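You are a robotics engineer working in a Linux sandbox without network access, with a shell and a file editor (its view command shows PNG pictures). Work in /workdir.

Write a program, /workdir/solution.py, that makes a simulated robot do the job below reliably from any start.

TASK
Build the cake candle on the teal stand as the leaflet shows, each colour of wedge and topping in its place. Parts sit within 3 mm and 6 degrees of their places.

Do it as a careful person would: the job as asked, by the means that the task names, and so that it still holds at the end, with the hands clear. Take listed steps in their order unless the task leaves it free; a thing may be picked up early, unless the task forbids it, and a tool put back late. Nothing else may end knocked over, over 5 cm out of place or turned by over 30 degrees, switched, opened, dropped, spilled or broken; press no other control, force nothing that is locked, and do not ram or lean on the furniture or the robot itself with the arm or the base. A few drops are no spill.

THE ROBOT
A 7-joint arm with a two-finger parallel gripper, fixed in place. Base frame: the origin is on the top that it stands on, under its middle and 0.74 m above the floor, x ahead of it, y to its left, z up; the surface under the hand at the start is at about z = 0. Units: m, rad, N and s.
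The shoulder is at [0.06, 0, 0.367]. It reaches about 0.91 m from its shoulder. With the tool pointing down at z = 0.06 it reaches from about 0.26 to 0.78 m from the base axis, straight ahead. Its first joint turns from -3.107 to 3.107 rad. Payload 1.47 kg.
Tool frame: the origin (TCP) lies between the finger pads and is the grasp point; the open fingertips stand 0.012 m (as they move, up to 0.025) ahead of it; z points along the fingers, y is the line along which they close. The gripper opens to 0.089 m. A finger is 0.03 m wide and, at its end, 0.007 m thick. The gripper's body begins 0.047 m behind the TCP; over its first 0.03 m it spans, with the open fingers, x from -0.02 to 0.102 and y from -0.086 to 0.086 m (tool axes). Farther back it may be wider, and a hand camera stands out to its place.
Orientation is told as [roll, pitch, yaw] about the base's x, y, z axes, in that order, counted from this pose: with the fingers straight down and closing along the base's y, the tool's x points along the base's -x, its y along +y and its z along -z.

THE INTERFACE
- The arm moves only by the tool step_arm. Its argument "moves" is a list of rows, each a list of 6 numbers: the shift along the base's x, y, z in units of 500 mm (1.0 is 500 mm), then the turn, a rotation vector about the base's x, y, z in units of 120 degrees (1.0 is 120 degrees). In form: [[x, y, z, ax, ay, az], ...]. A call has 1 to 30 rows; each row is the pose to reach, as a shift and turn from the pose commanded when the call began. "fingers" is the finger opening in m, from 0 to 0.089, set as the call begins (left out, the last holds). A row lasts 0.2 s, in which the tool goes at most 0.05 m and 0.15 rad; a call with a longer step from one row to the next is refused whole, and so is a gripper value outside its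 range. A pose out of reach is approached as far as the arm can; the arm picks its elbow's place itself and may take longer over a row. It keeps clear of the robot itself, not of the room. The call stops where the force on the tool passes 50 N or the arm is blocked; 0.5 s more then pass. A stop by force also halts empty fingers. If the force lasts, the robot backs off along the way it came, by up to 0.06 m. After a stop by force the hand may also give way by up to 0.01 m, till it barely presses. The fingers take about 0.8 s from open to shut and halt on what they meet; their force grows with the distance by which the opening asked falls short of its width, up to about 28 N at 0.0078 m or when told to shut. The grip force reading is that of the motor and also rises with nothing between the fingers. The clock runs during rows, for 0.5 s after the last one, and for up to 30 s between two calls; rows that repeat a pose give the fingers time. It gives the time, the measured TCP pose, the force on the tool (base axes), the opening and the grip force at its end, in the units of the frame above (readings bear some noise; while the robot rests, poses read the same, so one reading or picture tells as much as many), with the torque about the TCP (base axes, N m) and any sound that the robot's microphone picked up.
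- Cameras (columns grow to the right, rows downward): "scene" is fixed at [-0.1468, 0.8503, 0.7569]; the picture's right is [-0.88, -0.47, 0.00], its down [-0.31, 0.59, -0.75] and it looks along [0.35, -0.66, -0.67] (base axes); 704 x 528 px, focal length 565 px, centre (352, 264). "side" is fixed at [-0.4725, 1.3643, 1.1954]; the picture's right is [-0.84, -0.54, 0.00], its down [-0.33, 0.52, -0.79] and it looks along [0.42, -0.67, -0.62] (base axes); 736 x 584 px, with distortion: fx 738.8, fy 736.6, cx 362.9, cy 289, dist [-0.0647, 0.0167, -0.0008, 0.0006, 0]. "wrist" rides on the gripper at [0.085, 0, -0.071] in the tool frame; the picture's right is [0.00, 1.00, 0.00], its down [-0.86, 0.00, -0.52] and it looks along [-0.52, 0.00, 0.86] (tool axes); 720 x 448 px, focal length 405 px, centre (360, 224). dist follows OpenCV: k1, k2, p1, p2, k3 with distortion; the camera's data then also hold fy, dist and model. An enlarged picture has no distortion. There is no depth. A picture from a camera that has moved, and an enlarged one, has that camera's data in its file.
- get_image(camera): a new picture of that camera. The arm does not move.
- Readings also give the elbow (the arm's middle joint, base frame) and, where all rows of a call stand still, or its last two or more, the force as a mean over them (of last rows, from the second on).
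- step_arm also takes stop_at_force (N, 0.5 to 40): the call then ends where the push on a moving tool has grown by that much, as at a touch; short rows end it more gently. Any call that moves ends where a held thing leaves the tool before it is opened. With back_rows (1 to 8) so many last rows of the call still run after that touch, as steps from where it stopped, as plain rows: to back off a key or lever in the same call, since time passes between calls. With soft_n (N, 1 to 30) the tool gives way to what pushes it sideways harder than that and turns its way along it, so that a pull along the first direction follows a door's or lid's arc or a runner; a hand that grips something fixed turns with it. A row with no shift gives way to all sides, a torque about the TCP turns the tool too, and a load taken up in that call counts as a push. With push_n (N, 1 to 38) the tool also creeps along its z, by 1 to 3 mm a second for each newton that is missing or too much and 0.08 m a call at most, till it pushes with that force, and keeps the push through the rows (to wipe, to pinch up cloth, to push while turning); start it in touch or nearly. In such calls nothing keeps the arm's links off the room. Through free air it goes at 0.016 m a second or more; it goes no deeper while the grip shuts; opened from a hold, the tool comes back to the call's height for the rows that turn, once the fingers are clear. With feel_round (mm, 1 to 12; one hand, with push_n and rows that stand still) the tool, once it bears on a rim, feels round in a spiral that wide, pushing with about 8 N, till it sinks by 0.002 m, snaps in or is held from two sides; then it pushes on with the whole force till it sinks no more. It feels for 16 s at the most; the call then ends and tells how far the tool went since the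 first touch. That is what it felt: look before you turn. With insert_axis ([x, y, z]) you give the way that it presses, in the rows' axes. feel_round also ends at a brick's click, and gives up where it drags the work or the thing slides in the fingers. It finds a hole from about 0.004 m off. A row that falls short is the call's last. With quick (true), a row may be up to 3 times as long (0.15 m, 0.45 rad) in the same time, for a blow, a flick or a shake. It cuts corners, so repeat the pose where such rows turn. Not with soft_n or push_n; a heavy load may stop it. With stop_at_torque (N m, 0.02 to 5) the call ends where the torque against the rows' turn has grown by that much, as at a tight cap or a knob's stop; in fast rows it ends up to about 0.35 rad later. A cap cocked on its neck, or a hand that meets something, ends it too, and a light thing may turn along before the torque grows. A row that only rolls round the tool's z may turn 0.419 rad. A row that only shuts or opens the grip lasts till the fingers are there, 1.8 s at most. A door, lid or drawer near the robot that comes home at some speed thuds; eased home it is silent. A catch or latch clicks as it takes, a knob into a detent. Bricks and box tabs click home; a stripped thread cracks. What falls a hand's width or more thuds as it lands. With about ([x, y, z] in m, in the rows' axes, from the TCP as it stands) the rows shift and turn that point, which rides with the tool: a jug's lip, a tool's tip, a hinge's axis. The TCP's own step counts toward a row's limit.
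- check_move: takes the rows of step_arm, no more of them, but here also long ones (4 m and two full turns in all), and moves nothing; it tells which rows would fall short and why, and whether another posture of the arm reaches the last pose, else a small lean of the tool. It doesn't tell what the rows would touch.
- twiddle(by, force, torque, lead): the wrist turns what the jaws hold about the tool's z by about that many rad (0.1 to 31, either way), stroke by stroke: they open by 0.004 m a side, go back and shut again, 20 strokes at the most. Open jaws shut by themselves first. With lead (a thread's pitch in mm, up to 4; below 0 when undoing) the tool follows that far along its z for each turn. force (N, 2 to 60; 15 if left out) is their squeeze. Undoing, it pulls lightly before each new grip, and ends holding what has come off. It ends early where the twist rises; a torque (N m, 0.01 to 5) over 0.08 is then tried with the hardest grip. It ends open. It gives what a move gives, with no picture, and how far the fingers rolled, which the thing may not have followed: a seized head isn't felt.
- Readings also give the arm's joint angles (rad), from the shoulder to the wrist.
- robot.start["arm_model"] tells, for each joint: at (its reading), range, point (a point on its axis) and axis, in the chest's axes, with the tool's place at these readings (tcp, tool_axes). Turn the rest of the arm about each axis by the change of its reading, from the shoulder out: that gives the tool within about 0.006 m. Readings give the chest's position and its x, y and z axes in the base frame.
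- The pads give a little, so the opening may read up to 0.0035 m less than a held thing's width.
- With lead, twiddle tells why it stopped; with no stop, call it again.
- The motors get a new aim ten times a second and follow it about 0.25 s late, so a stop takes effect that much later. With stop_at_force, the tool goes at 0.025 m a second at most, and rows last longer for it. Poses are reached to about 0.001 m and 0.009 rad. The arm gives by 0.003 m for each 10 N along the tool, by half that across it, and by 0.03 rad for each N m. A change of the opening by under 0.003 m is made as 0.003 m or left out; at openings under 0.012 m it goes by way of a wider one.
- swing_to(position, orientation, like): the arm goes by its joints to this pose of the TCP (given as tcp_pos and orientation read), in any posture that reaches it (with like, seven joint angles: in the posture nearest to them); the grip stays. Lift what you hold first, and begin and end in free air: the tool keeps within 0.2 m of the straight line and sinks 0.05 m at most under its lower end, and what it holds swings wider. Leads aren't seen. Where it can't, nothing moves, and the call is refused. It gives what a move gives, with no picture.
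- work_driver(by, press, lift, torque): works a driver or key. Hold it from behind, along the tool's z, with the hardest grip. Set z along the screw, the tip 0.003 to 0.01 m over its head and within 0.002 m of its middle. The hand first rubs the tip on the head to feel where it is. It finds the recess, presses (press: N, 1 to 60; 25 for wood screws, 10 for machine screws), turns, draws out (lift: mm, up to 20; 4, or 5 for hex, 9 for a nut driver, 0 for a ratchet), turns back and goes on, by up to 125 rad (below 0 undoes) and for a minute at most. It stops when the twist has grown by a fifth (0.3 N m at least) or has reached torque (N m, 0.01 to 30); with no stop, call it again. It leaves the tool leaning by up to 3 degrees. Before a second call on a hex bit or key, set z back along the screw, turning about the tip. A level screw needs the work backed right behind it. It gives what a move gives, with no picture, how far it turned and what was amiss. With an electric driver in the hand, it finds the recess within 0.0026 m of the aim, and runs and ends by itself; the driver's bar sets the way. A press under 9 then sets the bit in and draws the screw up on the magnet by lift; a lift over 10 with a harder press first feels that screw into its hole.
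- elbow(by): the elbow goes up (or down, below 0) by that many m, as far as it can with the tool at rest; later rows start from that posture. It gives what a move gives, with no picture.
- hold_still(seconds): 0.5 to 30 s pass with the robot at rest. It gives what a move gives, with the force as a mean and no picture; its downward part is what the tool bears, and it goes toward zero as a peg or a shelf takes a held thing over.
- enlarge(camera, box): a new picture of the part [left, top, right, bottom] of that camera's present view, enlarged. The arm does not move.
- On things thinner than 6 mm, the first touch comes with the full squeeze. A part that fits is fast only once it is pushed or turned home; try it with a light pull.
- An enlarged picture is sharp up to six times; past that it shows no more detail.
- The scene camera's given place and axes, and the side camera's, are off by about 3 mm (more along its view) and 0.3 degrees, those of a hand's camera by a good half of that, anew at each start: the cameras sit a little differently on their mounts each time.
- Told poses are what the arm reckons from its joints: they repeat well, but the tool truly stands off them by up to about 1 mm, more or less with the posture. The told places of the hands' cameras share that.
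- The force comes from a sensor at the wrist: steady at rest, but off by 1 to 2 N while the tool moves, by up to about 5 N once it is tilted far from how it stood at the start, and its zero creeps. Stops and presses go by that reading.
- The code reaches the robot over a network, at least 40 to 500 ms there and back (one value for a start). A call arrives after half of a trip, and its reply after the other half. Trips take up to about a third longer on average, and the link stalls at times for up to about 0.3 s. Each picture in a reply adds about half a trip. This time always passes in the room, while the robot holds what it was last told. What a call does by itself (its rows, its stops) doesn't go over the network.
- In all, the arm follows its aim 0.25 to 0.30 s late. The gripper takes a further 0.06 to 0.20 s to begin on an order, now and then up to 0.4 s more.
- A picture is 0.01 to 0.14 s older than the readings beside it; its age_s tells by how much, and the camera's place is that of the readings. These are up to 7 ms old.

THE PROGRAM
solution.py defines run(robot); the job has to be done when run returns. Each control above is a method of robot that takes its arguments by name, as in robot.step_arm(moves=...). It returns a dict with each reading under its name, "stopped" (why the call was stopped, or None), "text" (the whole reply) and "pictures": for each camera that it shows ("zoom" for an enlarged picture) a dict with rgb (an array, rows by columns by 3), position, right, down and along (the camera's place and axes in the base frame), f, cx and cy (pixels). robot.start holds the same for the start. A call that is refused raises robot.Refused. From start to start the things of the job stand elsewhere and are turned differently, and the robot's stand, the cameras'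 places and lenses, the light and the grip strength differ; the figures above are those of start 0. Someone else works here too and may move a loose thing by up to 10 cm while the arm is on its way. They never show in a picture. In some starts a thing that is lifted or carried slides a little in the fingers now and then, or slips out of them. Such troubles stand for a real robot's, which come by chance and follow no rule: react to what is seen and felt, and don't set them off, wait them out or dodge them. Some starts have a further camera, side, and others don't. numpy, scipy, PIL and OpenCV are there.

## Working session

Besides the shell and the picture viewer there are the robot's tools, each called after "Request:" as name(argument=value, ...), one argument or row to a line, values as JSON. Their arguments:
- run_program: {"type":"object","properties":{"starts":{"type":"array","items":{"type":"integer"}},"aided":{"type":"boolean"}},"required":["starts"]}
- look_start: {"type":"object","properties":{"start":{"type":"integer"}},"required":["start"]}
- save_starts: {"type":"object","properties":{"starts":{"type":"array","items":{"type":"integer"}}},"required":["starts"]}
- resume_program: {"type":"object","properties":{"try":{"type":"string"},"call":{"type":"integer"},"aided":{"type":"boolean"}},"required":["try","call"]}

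Start 0 reads:
clock: 0.0
tcp_pos: [0.4558, -0.0815, 0.3259]
orientation: [-0.002, 0.0, 0.0]
wrist_force: [0.0, 0.0, 0.0]
ft_torque: [0.0, 0.0, 0.0]
opening: 0.0888
grasp_force: 0.0
joint angles: [-1.747, -0.939, 1.182, 2.201, 0.848, 1.47, 2.243]
elbow: [0.1471, 0.213, 0.5562]
chest position: [-0.0001, -0.0001, 0.3671]
chest axes: [[1.0, -0.0002, 0.0], [0.0002, 1.0, 0.0], [0.0, 0.0, 1.0]]
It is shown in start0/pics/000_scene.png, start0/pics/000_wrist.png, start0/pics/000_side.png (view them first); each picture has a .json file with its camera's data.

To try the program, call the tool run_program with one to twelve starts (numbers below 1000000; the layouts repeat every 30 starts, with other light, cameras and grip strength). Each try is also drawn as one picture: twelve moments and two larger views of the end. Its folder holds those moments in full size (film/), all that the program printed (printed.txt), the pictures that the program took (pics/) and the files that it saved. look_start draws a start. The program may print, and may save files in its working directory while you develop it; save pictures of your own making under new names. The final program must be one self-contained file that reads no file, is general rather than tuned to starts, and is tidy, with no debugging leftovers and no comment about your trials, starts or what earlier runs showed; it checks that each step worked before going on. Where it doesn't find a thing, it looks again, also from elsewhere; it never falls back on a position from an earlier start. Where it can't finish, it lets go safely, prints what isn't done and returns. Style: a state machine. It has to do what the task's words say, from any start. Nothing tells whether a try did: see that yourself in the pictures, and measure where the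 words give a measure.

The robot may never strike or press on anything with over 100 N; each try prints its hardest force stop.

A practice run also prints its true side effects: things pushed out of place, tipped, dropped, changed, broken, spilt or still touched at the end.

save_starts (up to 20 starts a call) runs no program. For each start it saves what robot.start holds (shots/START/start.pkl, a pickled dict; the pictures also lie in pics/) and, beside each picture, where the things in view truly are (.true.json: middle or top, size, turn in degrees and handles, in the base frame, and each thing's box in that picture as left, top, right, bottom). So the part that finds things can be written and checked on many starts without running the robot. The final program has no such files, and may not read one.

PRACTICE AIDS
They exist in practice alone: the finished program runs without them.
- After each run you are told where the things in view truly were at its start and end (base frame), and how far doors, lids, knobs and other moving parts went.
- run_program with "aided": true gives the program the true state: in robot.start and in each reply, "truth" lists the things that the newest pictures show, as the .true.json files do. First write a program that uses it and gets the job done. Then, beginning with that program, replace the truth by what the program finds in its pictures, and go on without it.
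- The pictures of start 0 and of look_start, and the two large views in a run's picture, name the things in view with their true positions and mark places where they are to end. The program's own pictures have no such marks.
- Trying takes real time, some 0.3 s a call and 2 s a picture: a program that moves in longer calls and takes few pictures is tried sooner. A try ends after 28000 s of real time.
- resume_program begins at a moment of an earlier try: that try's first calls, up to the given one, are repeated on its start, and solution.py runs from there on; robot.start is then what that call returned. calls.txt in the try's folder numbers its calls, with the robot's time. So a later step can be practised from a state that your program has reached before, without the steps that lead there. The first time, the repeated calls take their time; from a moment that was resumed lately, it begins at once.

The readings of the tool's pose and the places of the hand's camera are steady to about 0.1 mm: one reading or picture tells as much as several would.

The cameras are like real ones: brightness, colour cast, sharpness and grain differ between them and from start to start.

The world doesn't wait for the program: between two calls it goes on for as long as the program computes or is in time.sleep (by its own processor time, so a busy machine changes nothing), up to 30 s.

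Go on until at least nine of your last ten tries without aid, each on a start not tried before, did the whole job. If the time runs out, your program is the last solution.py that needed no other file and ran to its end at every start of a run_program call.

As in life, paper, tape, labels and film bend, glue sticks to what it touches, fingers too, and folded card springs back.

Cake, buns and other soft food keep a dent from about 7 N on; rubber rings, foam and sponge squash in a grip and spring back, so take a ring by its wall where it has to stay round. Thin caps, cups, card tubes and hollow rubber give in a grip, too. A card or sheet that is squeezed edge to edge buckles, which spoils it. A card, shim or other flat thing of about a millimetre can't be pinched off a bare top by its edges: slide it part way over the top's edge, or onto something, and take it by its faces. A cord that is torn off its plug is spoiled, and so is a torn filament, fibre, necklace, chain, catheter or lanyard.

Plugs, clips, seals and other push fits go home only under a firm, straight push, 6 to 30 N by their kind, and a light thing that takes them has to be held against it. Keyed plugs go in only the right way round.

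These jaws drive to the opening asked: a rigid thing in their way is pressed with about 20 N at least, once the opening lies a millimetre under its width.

```bash
cd /workdir; ls -laR . | head -50; cat start0/pics/*.json; nproc; free -g; python3 -c "import numpy, scipy, cv2, PIL; print(numpy.__version__, scipy.__version__, cv2.__version__, PIL.__version__)"; python3 --version
```

```text
.:
total 16
drwxr-xr-x  4 agent agent 4096 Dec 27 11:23 .
drwxr-xr-x 22 root  root  4096 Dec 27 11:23 ..
drwxr-xr-x  2 agent agent 4096 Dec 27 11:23 pics
drwxr-xr-x  3 agent agent 4096 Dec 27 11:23 start0

./pics:
total 8
drwxr-xr-x 2 agent agent 4096 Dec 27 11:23 .
drwxr-xr-x 4 agent agent 4096 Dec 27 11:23 ..

./start0:
total 12
drwxr-xr-x 3 agent agent 4096 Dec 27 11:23 .
drwxr-xr-x 4 agent agent 4096 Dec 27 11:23 ..
drwxr-xr-x 2 agent agent 4096 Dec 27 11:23 pics

./start0/pics:
total 1636
drwxr-xr-x 2 agent agent   4096 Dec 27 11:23 .
drwxr-xr-x 3 agent agent   4096 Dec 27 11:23 ..
-rw-r--r-- 1 agent agent    197 Jan  1  1970 000_scene.json
-rw-r--r-- 1 agent agent 538495 Jan  1  1970 000_scene.png
-rw-r--r-- 1 agent agent    278 Jan  1  1970 000_side.json
-rw-r--r-- 1 agent agent 667019 Jan  1  1970 000_side.png
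-rw-r--r-- 1 agent agent    197 Jan  1  1970 000_wrist.json
-rw-r--r-- 1 agent agent 442991 Jan  1  1970 000_wrist.png
{"position": [-0.1468, 0.8503, 0.7569], "right": [-0.8846, -0.4663, 0.0], "down": [-0.3105, 0.589, -0.7461], "along": [0.3479, -0.66, -0.6658], "f": 564.8, "cx": 352.0, "cy": 264.0, "age_s": 0.078}{"position": [-0.4725, 1.3643, 1.1954], "right": [-0.8439, -0.5365, 0.0], "down": [-0.3303, 0.5195, -0.7881], "along": [0.4228, -0.665, -0.6156], "f": 738.8, "cx": 362.9, "cy": 289.0, "fy": 736.6, "dist": [-0.0647, 0.0167, -0.0008, 0.0006, 0], "model": "radial", "age_s": 0.082}{"position": [0.3706, -0.0808, 0.3975], "right": [-0.001, 1.0, -0.0011], "down": [0.8559, 0.0015, 0.5171], "along": [0.5171, -0.0004, -0.8559], "f": 405.2, "cx": 360.0, "cy": 224.0, "age_s": 0.091}2
               total        used        free      shared  buff/cache   available
Mem:               3           0           3           0           0           3
Swap:              0           0           0
2.3.5 1.16.1 4.12.0 12.3.0
Python 3.13.15
```

View /workdir/start0/pics/000_scene.png

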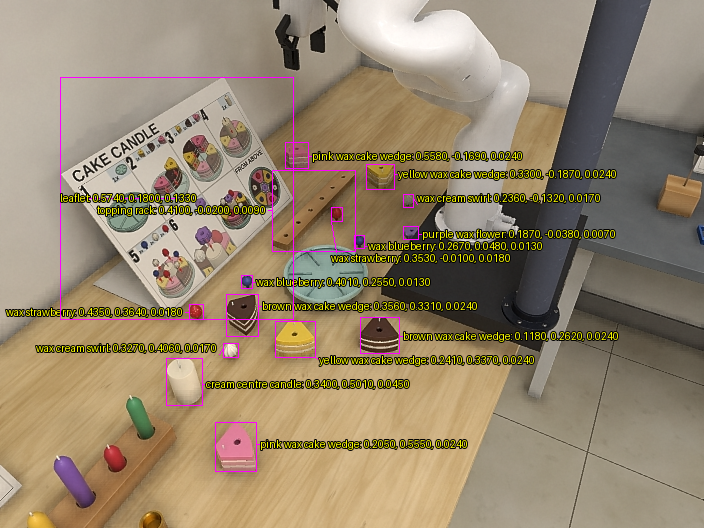

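View /workdir/start0/pics/000_wrist.png

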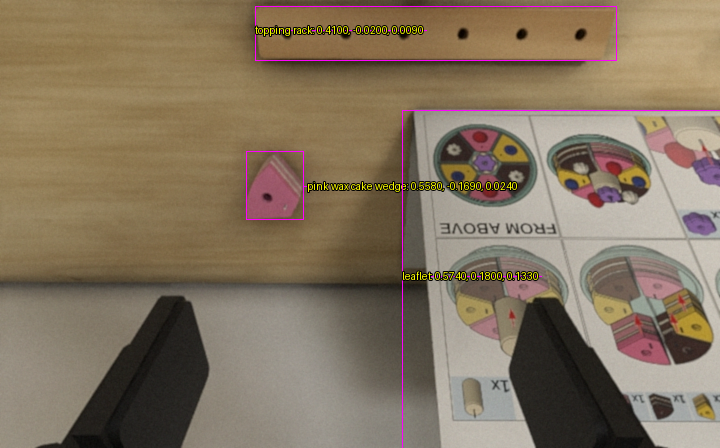

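View /workdir/start0/pics/000_side.png

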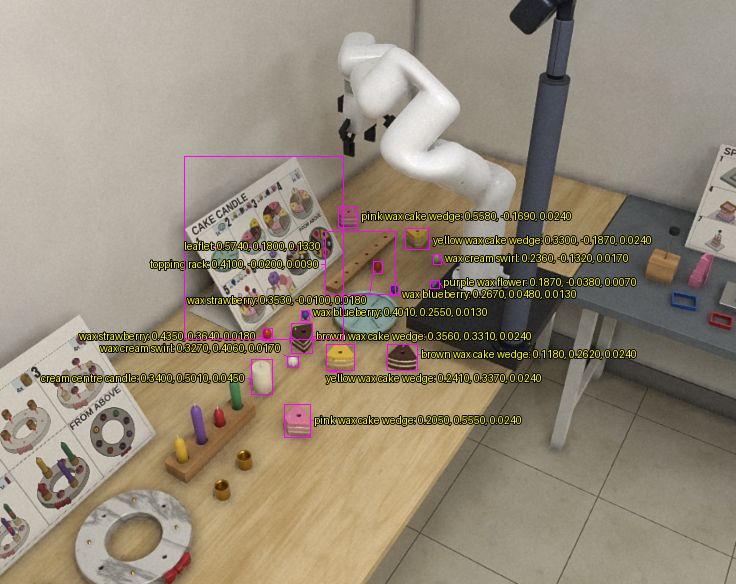

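Request:
save_starts(
  starts=[0,1,2,3,4,5,6,7,8,9,10,11,12,13,14,15,16,17,18,19],
)

```text
shots/0: start.pkl, pics/000_scene.true.json, pics/000_wrist.true.json, pics/000_side.true.json
shots/1: start.pkl, pics/000_scene.true.json, pics/000_wrist.true.json, pics/000_side.true.json
shots/2: start.pkl, pics/000_scene.true.json, pics/000_wrist.true.json, pics/000_side.true.json
shots/3: start.pkl, pics/000_scene.true.json, pics/000_wrist.true.json, pics/000_side.true.json
shots/4: start.pkl, pics/000_scene.true.json, pics/000_wrist.true.json, pics/000_side.true.json
shots/5: start.pkl, pics/000_scene.true.json, pics/000_wrist.true.json, pics/000_side.true.json
shots/6: start.pkl, pics/000_scene.true.json, pics/000_wrist.true.json, pics/000_side.true.json
shots/7: start.pkl, pics/000_scene.true.json, pics/000_wrist.true.json, pics/000_side.true.json
shots/8: start.pkl, pics/000_scene.true.json, pics/000_wrist.true.json, pics/000_side.true.json
shots/9: start.pkl, pics/000_scene.true.json, pics/000_wrist.true.json, pics/000_side.true.json
shots/10: start.pkl, pics/000_scene.true.json, pics/000_wrist.true.json, pics/000_side.true.json
shots/11: start.pkl, pics/000_scene.true.json, pics/000_wrist.true.json, pics/000_side.true.json
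shots/12: start.pkl, pics/000_scene.true.json, pics/000_wrist.true.json, pics/000_side.true.json
shots/13: start.pkl, pics/000_scene.true.json, pics/000_wrist.true.json, pics/000_side.true.json
shots/14: start.pkl, pics/000_scene.true.json, pics/000_wrist.true.json, pics/000_side.true.json
shots/15: start.pkl, pics/000_scene.true.json, pics/000_wrist.true.json, pics/000_side.true.json
shots/16: start.pkl, pics/000_scene.true.json, pics/000_wrist.true.json, pics/000_side.true.json
shots/17: start.pkl, pics/000_scene.true.json, pics/000_wrist.true.json, pics/000_side.true.json
shots/18: start.pkl, pics/000_scene.true.json, pics/000_wrist.true.json, pics/000_side.true.json
shots/19: start.pkl, pics/000_scene.true.json, pics/000_wrist.true.json, pics/000_side.true.json
```

```bash
cd /workdir; ls -R shots/0; cat shots/0/pics/000_scene.true.json; echo; python3 -c "
import pickle
d=pickle.load(open('shots/0/start.pkl','rb'))
for k,v in d.items():
    if k=='pictures':
        for c,p in v.items(): print(c,{a:(b if a!='rgb' else b.shape) for a,b in p.items()})
    else: print(k,repr(v))
"
```

```text
shots/0:
pics
start.pkl

shots/0/pics:
000_scene.json
000_scene.png
000_scene.true.json
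000_side.json
000_side.png
000_side.true.json
000_wrist.json
000_wrist.png
000_wrist.true.json
{"time_s": 0.0, "things": [{"name": "pink wax cake wedge", "centre": [0.205, 0.555, 0.024], "size": [0.048, 0.066, 0.047], "yaw": -121.0, "tilt": 0, "foot_top_z": [0.0, 0.047], "box": [215, 422, 256, 471]}, {"name": "wax strawberry", "centre": [0.353, -0.01, 0.018], "size": [0.023, 0.022, 0.035], "yaw": 162.0, "tilt": 0, "foot_top_z": [0.0, 0.035], "box": [331, 207, 342, 221]}, {"name": "brown wax cake wedge", "centre": [0.356, 0.331, 0.024], "size": [0.048, 0.066, 0.047], "yaw": -162.0, "tilt": 0, "foot_top_z": [0.0, 0.047], "box": [226, 294, 258, 336]}, {"name": "wax cream swirl", "centre": [0.327, 0.406, 0.017], "size": [0.024, 0.023, 0.033], "yaw": -137.0, "tilt": 0, "foot_top_z": [0.0, 0.033], "box": [223, 343, 238, 357]}, {"name": "yellow wax cake wedge", "centre": [0.241, 0.337, 0.024], "size": [0.048, 0.066, 0.047], "yaw": 123.0, "tilt": 0, "foot_top_z": [0.0, 0.047], "box": [275, 321, 315, 357]}, {"name": "wax blueberry", "centre": [0.401, 0.255, 0.013], "size": [0.021, 0.02, 0.027], "yaw": 154.0, "tilt": 0, "foot_top_z": [0.0, 0.027], "box": [241, 275, 252, 288]}, {"name": "pink wax cake wedge", "centre": [0.558, -0.169, 0.024], "size": [0.048, 0.066, 0.047], "yaw": -116.0, "tilt": 0, "foot_top_z": [0.0, 0.047], "box": [285, 142, 308, 168]}, {"name": "wax strawberry", "centre": [0.435, 0.364, 0.018], "size": [0.023, 0.022, 0.035], "yaw": 62.0, "tilt": 0, "foot_top_z": [0.0, 0.035], "box": [189, 304, 203, 319]}, {"name": "brown wax cake wedge", "centre": [0.118, 0.262, 0.024], "size": [0.048, 0.066, 0.047], "yaw": 116.0, "tilt": 0, "foot_top_z": [0.0, 0.047], "box": [360, 317, 399, 353]}, {"name": "wax cream swirl", "centre": [0.236, -0.132, 0.017], "size": [0.024, 0.023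, 0.033], "yaw": -75.0, "tilt": 0, "foot_top_z": [0.0, 0.033], "box": [403, 194, 413, 207]}, {"name": "yellow wax cake wedge", "centre": [0.33, -0.187, 0.024], "size": [0.048, 0.066, 0.047], "yaw": -56.0, "tilt": 0, "foot_top_z": [0.0, 0.047], "box": [366, 164, 394, 189]}, {"name": "wax blueberry", "centre": [0.267, 0.048, 0.013], "size": [0.021, 0.02, 0.027], "yaw": -40.0, "tilt": 0, "foot_top_z": [0.0, 0.027], "box": [354, 235, 364, 248]}, {"name": "cream centre candle", "centre": [0.34, 0.501, 0.045], "size": [0.042, 0.042, 0.09], "yaw": 116.0, "tilt": 0, "foot_top_z": [0.0, 0.09], "box": [166, 358, 202, 405]}, {"name": "purple wax flower", "centre": [0.187, -0.038, 0.007], "size": [0.035, 0.035, 0.013], "yaw": -158.0, "tilt": 0, "foot_top_z": [0.0, 0.013], "box": [403, 226, 418, 239]}, {"name": "topping rack", "centre": [0.41, -0.02, 0.009], "size": [0.3, 0.04, 0.018], "yaw": -90.0, "tilt": 0, "foot_top_z": [0.0, 0.018], "box": [272, 170, 355, 251]}, {"name": "leaflet", "centre": [0.574, 0.18, 0.133], "size": [0.42, 0.193, 0.265], "yaw": -90.0, "tilt": 0, "foot_top_z": [0.0, 0.265], "box": [60, 77, 293, 319]}]}
stopped None
text 'clock: 0.0\ntcp_pos: [0.4558, -0.0815, 0.3259]\norientation: [-0.002, 0.0, 0.0]\nwrist_force: [0.0, 0.0, 0.0]\nft_torque: [0.0, 0.0, 0.0]\nopening: 0.0888\ngrasp_force: 0.0\njoint angles: [-1.747, -0.939, 1.182, 2.201, 0.848, 1.47, 2.243]\nelbow: [0.1471, 0.213, 0.5562]\nchest position: [-0.0001, -0.0001, 0.3671]\nchest axes: [[1.0, -0.0002, 0.0], [0.0002, 1.0, 0.0], [0.0, 0.0, 1.0]]'
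clock 0.0
tcp_pos [0.4558, -0.0815, 0.3259]
orientation [-0.002, 0.0, 0.0]
wrist_force [0.0, 0.0, 0.0]
ft_torque [0.0, 0.0, 0.0]
opening 0.0888
grasp_force 0.0
joint angles [-1.747, -0.939, 1.182, 2.201, 0.848, 1.47, 2.243]
elbow [0.1471, 0.213, 0.5562]
chest position [-0.0001, -0.0001, 0.3671]
chest axes [[1.0, -0.0002, 0.0], [0.0002, 1.0, 0.0], [0.0, 0.0, 1.0]]
scene {'position': array([-0.1468,  0.8503,  0.7569]), 'right': array([-0.8846, -0.4663,  0.    ]), 'down': array([-0.3105,  0.589 , -0.7461]), 'along': array([ 0.3479, -0.66  , -0.6658]), 'f': 564.8, 'cx': 352.0, 'cy': 264.0, 'age_s': 0.078, 'rgb': (528, 704, 3)}
wrist {'position': array([ 0.3706, -0.0808,  0.3975]), 'right': array([-0.001 ,  1.    , -0.0011]), 'down': array([0.8559, 0.0015, 0.5171]), 'along': array([ 5.171e-01, -4.000e-04, -8.559e-01]), 'f': 405.2, 'cx': 360.0, 'cy': 224.0, 'age_s': 0.091, 'rgb': (448, 720, 3)}
side {'position': array([-0.4725,  1.3643,  1.1954]), 'right': array([-0.8439, -0.5365,  0.    ]), 'down': array([-0.3303,  0.5195, -0.7881]), 'along': array([ 0.4228, -0.665 , -0.6156]), 'f': 738.8, 'cx': 362.9, 'cy': 289.0, 'fy': 736.6, 'dist': array([-0.0647,  0.0167, -0.0008,  0.0006,  0.    ]), 'model': 'radial', 'age_s': 0.082, 'rgb': (584, 736, 3)}
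arm_model {'at': [-1.74795, -0.93951, 1.18124, 2.20173, 0.84893, 1.46869, 2.2424], 'range': [[-3.05433, 3.05433], [-2.02458, 2.05949], [-3.05433, 3.05433], [-0.05236, 3.15905], [-3.05433, 3.05433], [-1.65806, 3.10669], [-3.05433, 3.05433]], 'point': [[0.06, 0.0, 0.0], [0.06, 0.0, 0.0], [0.1017, 0.2328, 0.1729], [0.1474, 0.2127, 0.189], [0.4083, -0.0217, 0.2056], [0.4083, -0.0217, 0.2056], [0.4557, -0.0813, 0.1087]], 'axis': [[0.0, 0.0, 1.0], [0.9844, -0.1761, 0.0], [0.1422, 0.7947, 0.5901], [0.47, 0.4705, -0.7468], [0.6196, -0.7785, -0.1005], [0.7824, 0.6227, -0.0001], [0.0008, -0.0011, -1.0]], 'slides': [False, False, False, False, False, False, False], 'tcp': [0.4559, -0.0815, -0.0411], 'tool_axes': [[-1.0, -0.0005, -0.0008], [-0.0005, 1.0, -0.0011], [0.0008, -0.0011, -1.0]]}
```

```bash
cd /workdir; mkdir -p tmp; cat > mont.py <<'E'
import sys, cv2, numpy as np
def mont(files, out, cols, scale=1.0, labels=None):
    ims=[cv2.imread(f) if isinstance(f,str) else f for f in files]
    h=max(i.shape[0] for i in ims); w=max(i.shape[1] for i in ims)
    rows=(len(ims)+cols-1)//cols
    M=np.zeros((rows*h,cols*w,3),np.uint8)
    for k,i in enumerate(ims):
        i=i.copy()
        if labels: cv2.putText(i,str(labels[k]),(5,22),0,0.7,(0,0,255),2)
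        M[k//cols*h:k//cols*h+i.shape[0],k%cols*w:k%cols*w+i.shape[1]]=i
    if scale!=1: M=cv2.resize(M,None,fx=scale,fy=scale,interpolation=cv2.INTER_AREA if scale<1 else cv2.INTER_CUBIC)
    cv2.imwrite(out,M)
E
python3 -c "
from mont import *
for a in range(0,18,6):
    mont([f'shots/{i}/pics/000_scene.png' for i in range(a,a+6)],f'tmp/sc{a}.png',3,1,list(range(a,a+6)))
mont([f'shots/{i}/pics/000_wrist.png' for i in range(12)],f'tmp/wr.png',3,0.8,list(range(12)))
"
```

```text
(no output)
```

View /workdir/tmp/sc0.png

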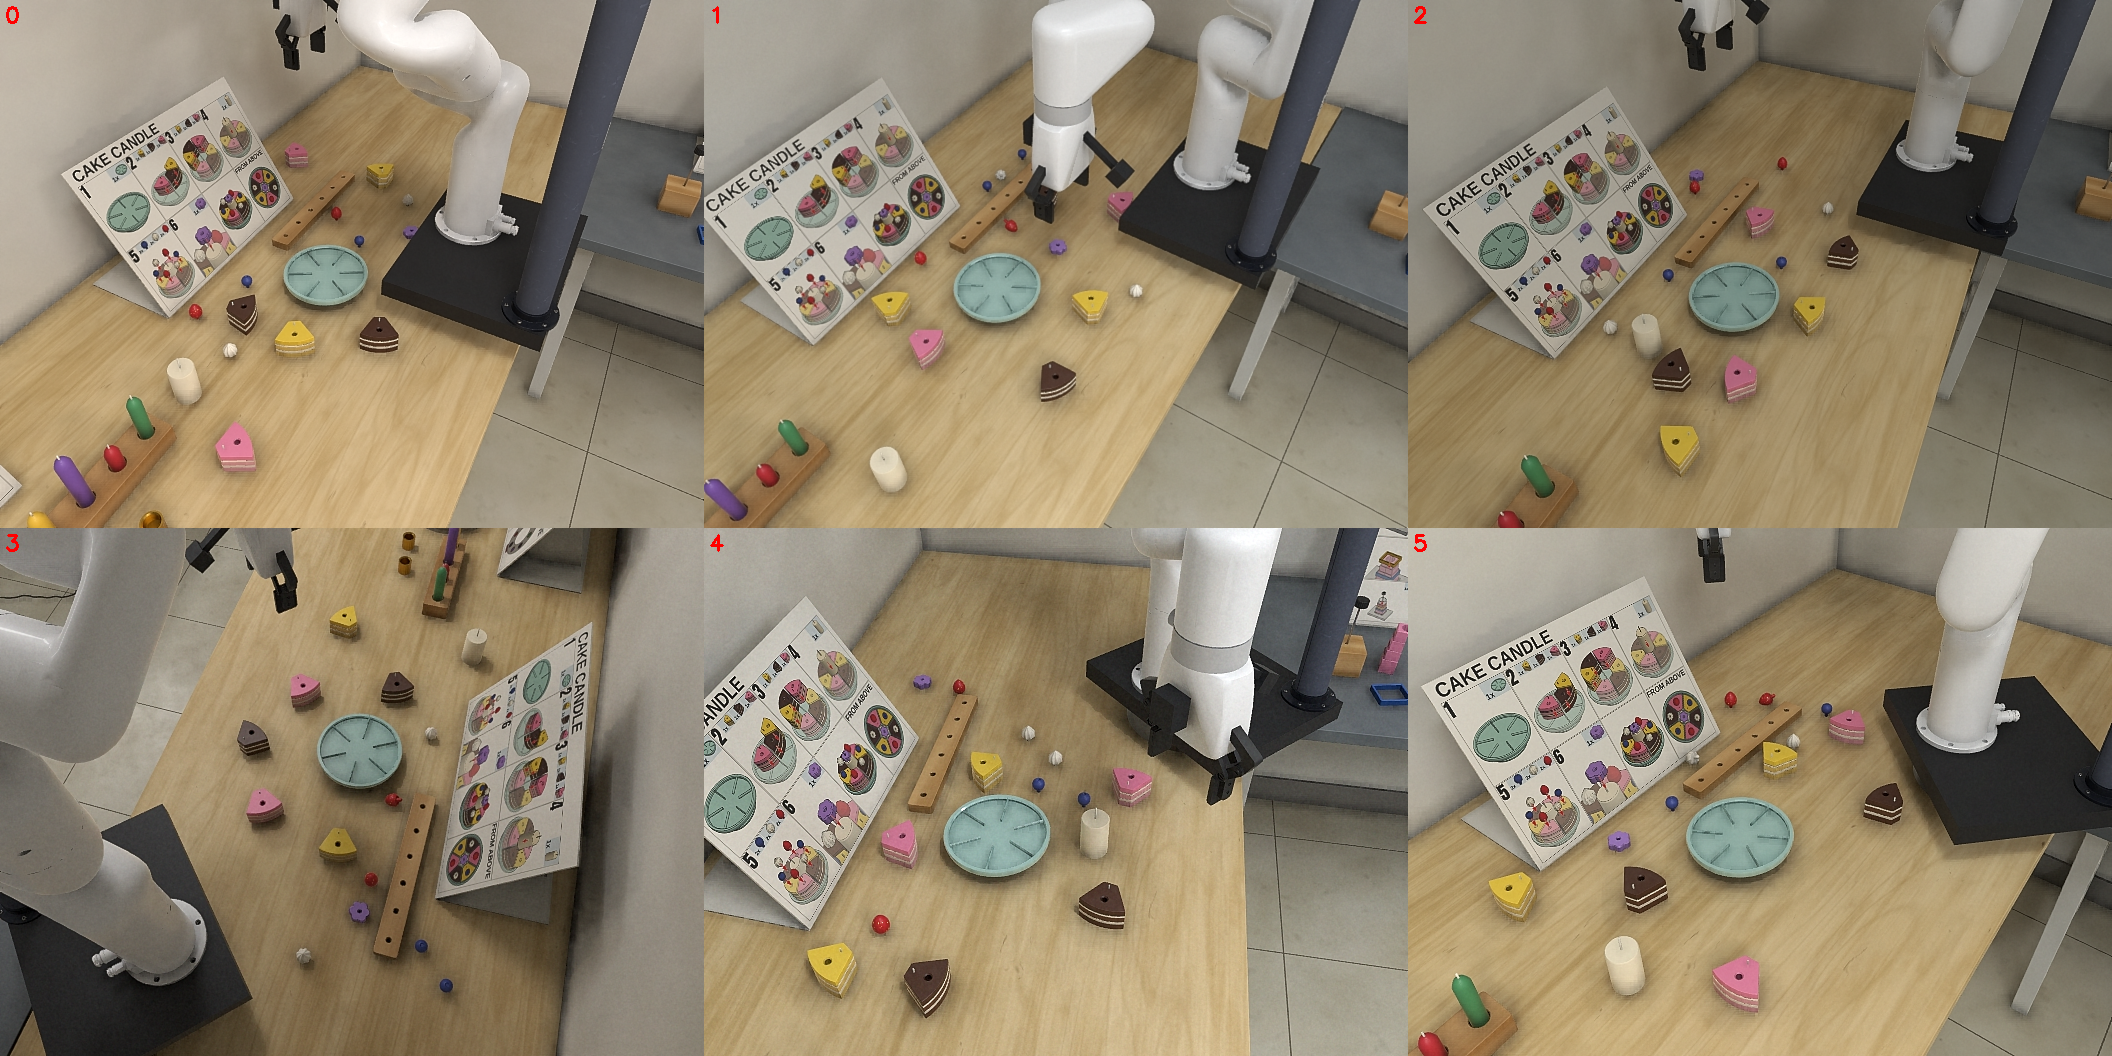

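View /workdir/tmp/sc6.png

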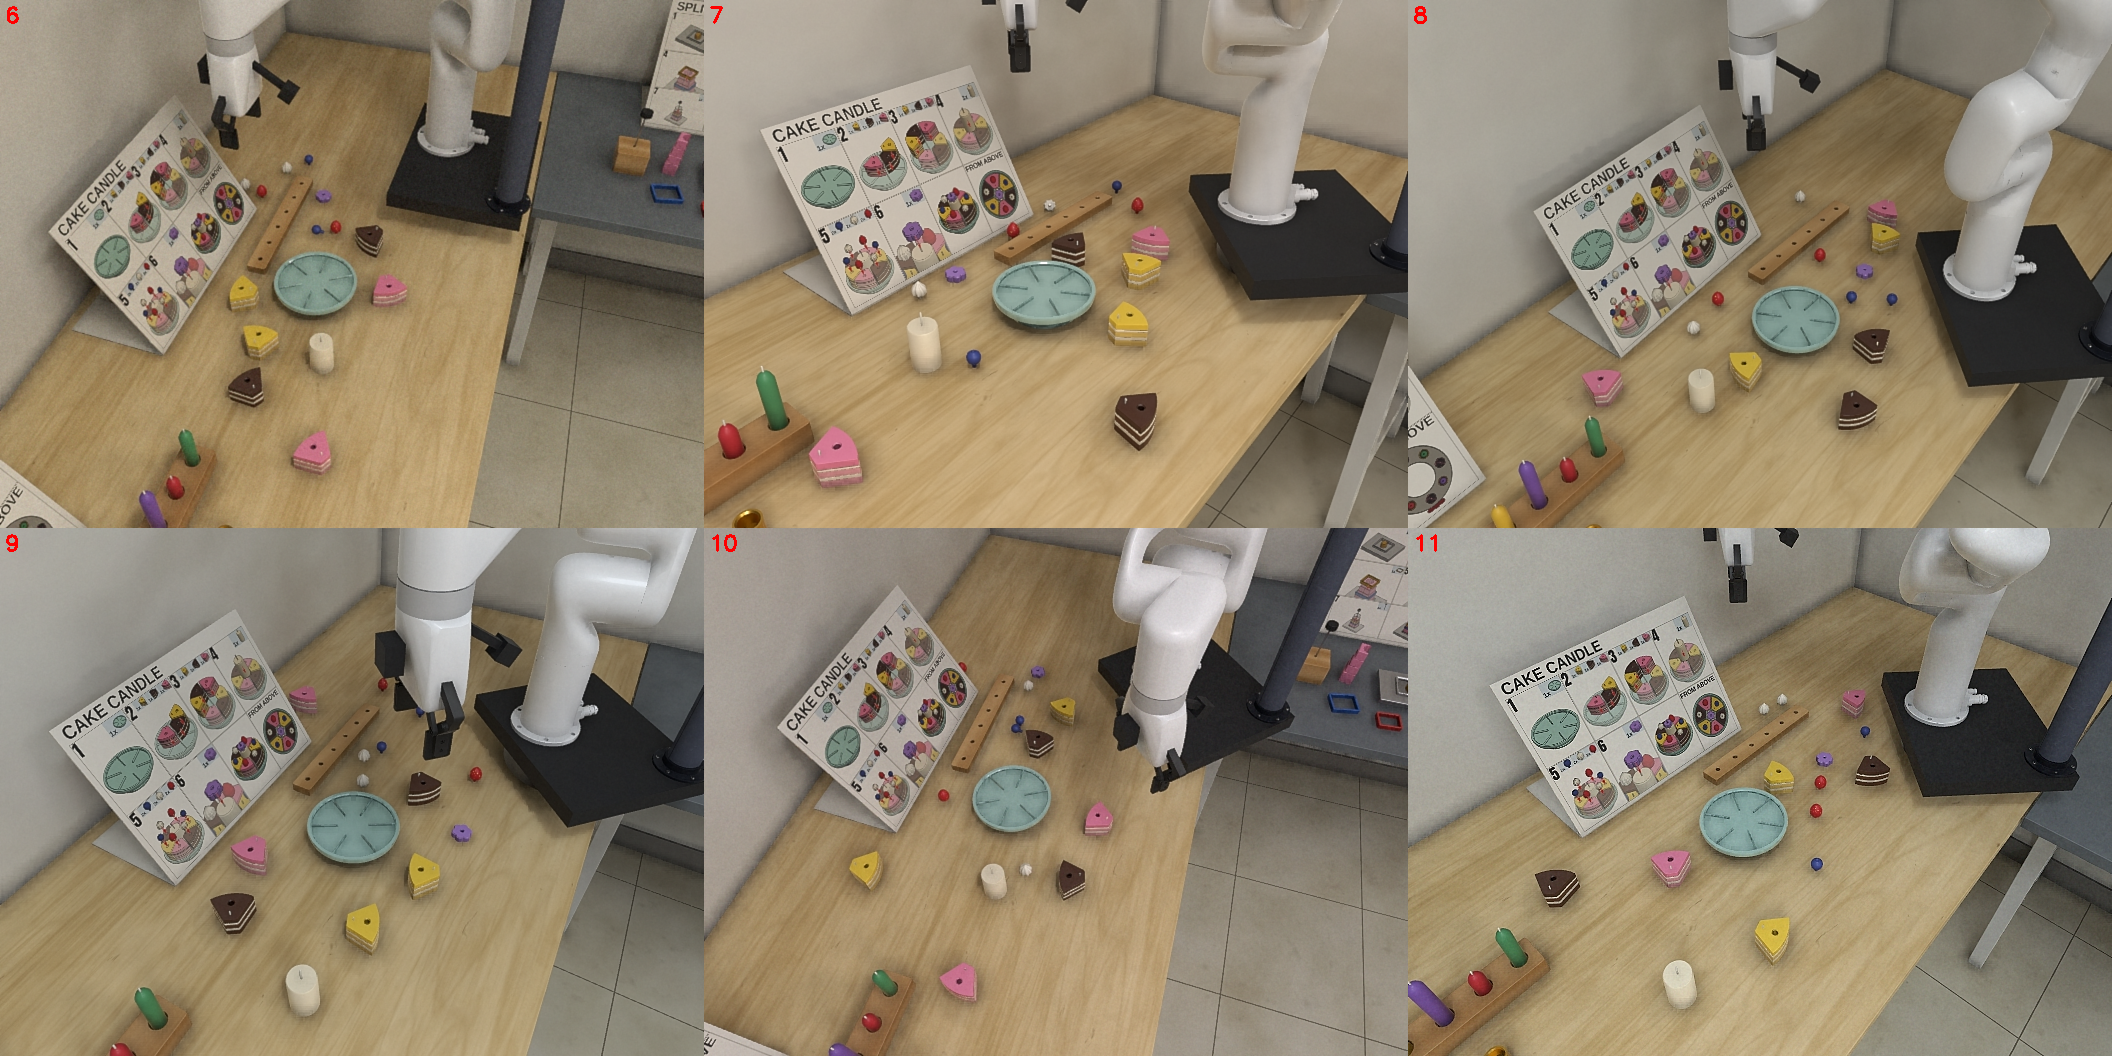

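View /workdir/tmp/wr.png

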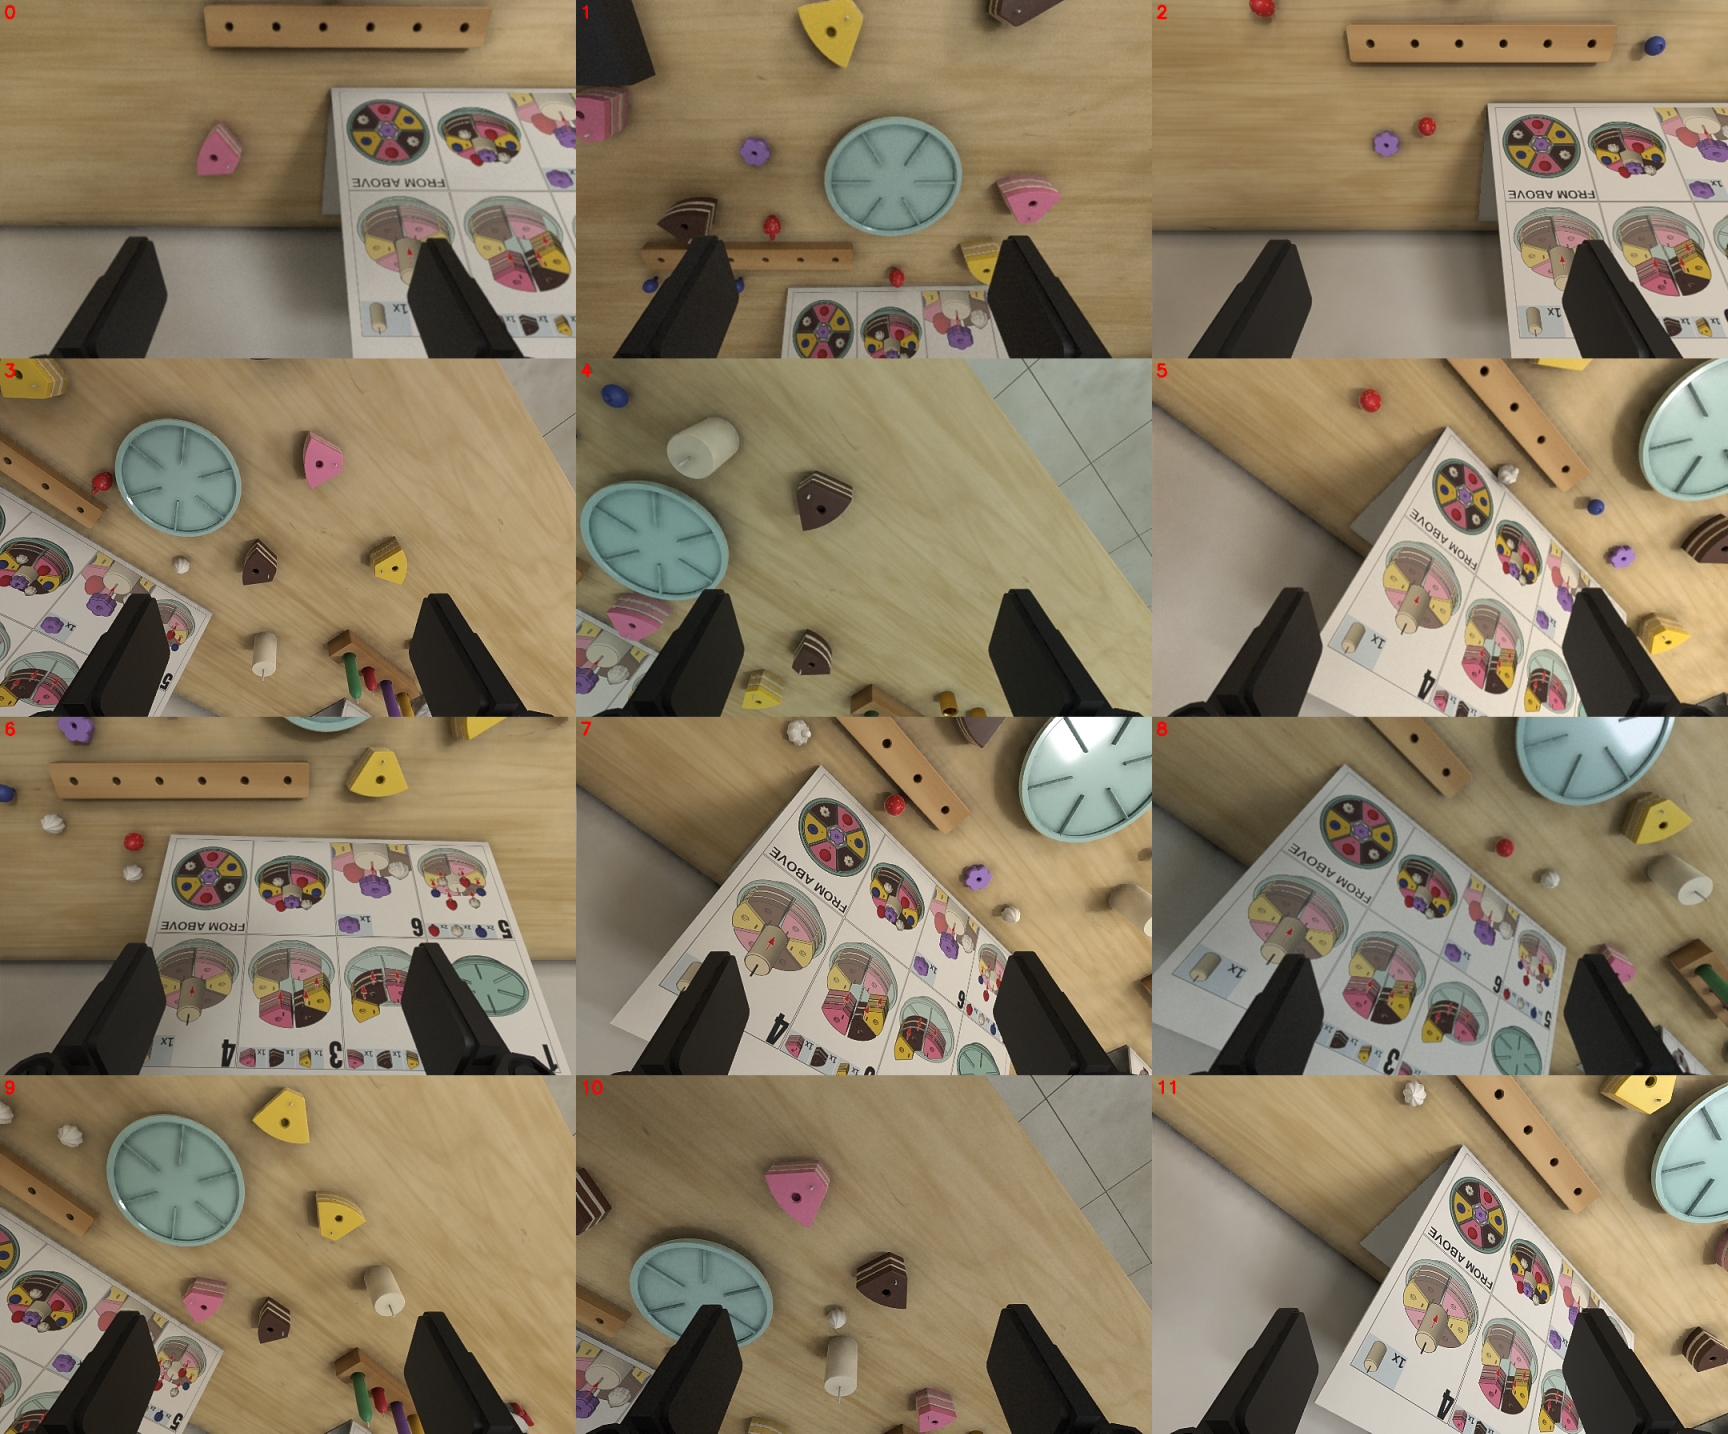

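Request:
save_starts(
  starts=[20,21,22,23,24,25,26,27,28,29],
)

```text
shots/20: start.pkl, pics/000_scene.true.json, pics/000_wrist.true.json, pics/000_side.true.json
shots/21: start.pkl, pics/000_scene.true.json, pics/000_wrist.true.json, pics/000_side.true.json
shots/22: start.pkl, pics/000_scene.true.json, pics/000_wrist.true.json, pics/000_side.true.json
shots/23: start.pkl, pics/000_scene.true.json, pics/000_wrist.true.json, pics/000_side.true.json
shots/24: start.pkl, pics/000_scene.true.json, pics/000_wrist.true.json, pics/000_side.true.json
shots/25: start.pkl, pics/000_scene.true.json, pics/000_wrist.true.json, pics/000_side.true.json
shots/26: start.pkl, pics/000_scene.true.json, pics/000_wrist.true.json, pics/000_side.true.json
shots/27: start.pkl, pics/000_scene.true.json, pics/000_wrist.true.json, pics/000_side.true.json
shots/28: start.pkl, pics/000_scene.true.json, pics/000_wrist.true.json, pics/000_side.true.json
shots/29: start.pkl, pics/000_scene.true.json, pics/000_wrist.true.json, pics/000_side.true.json
```

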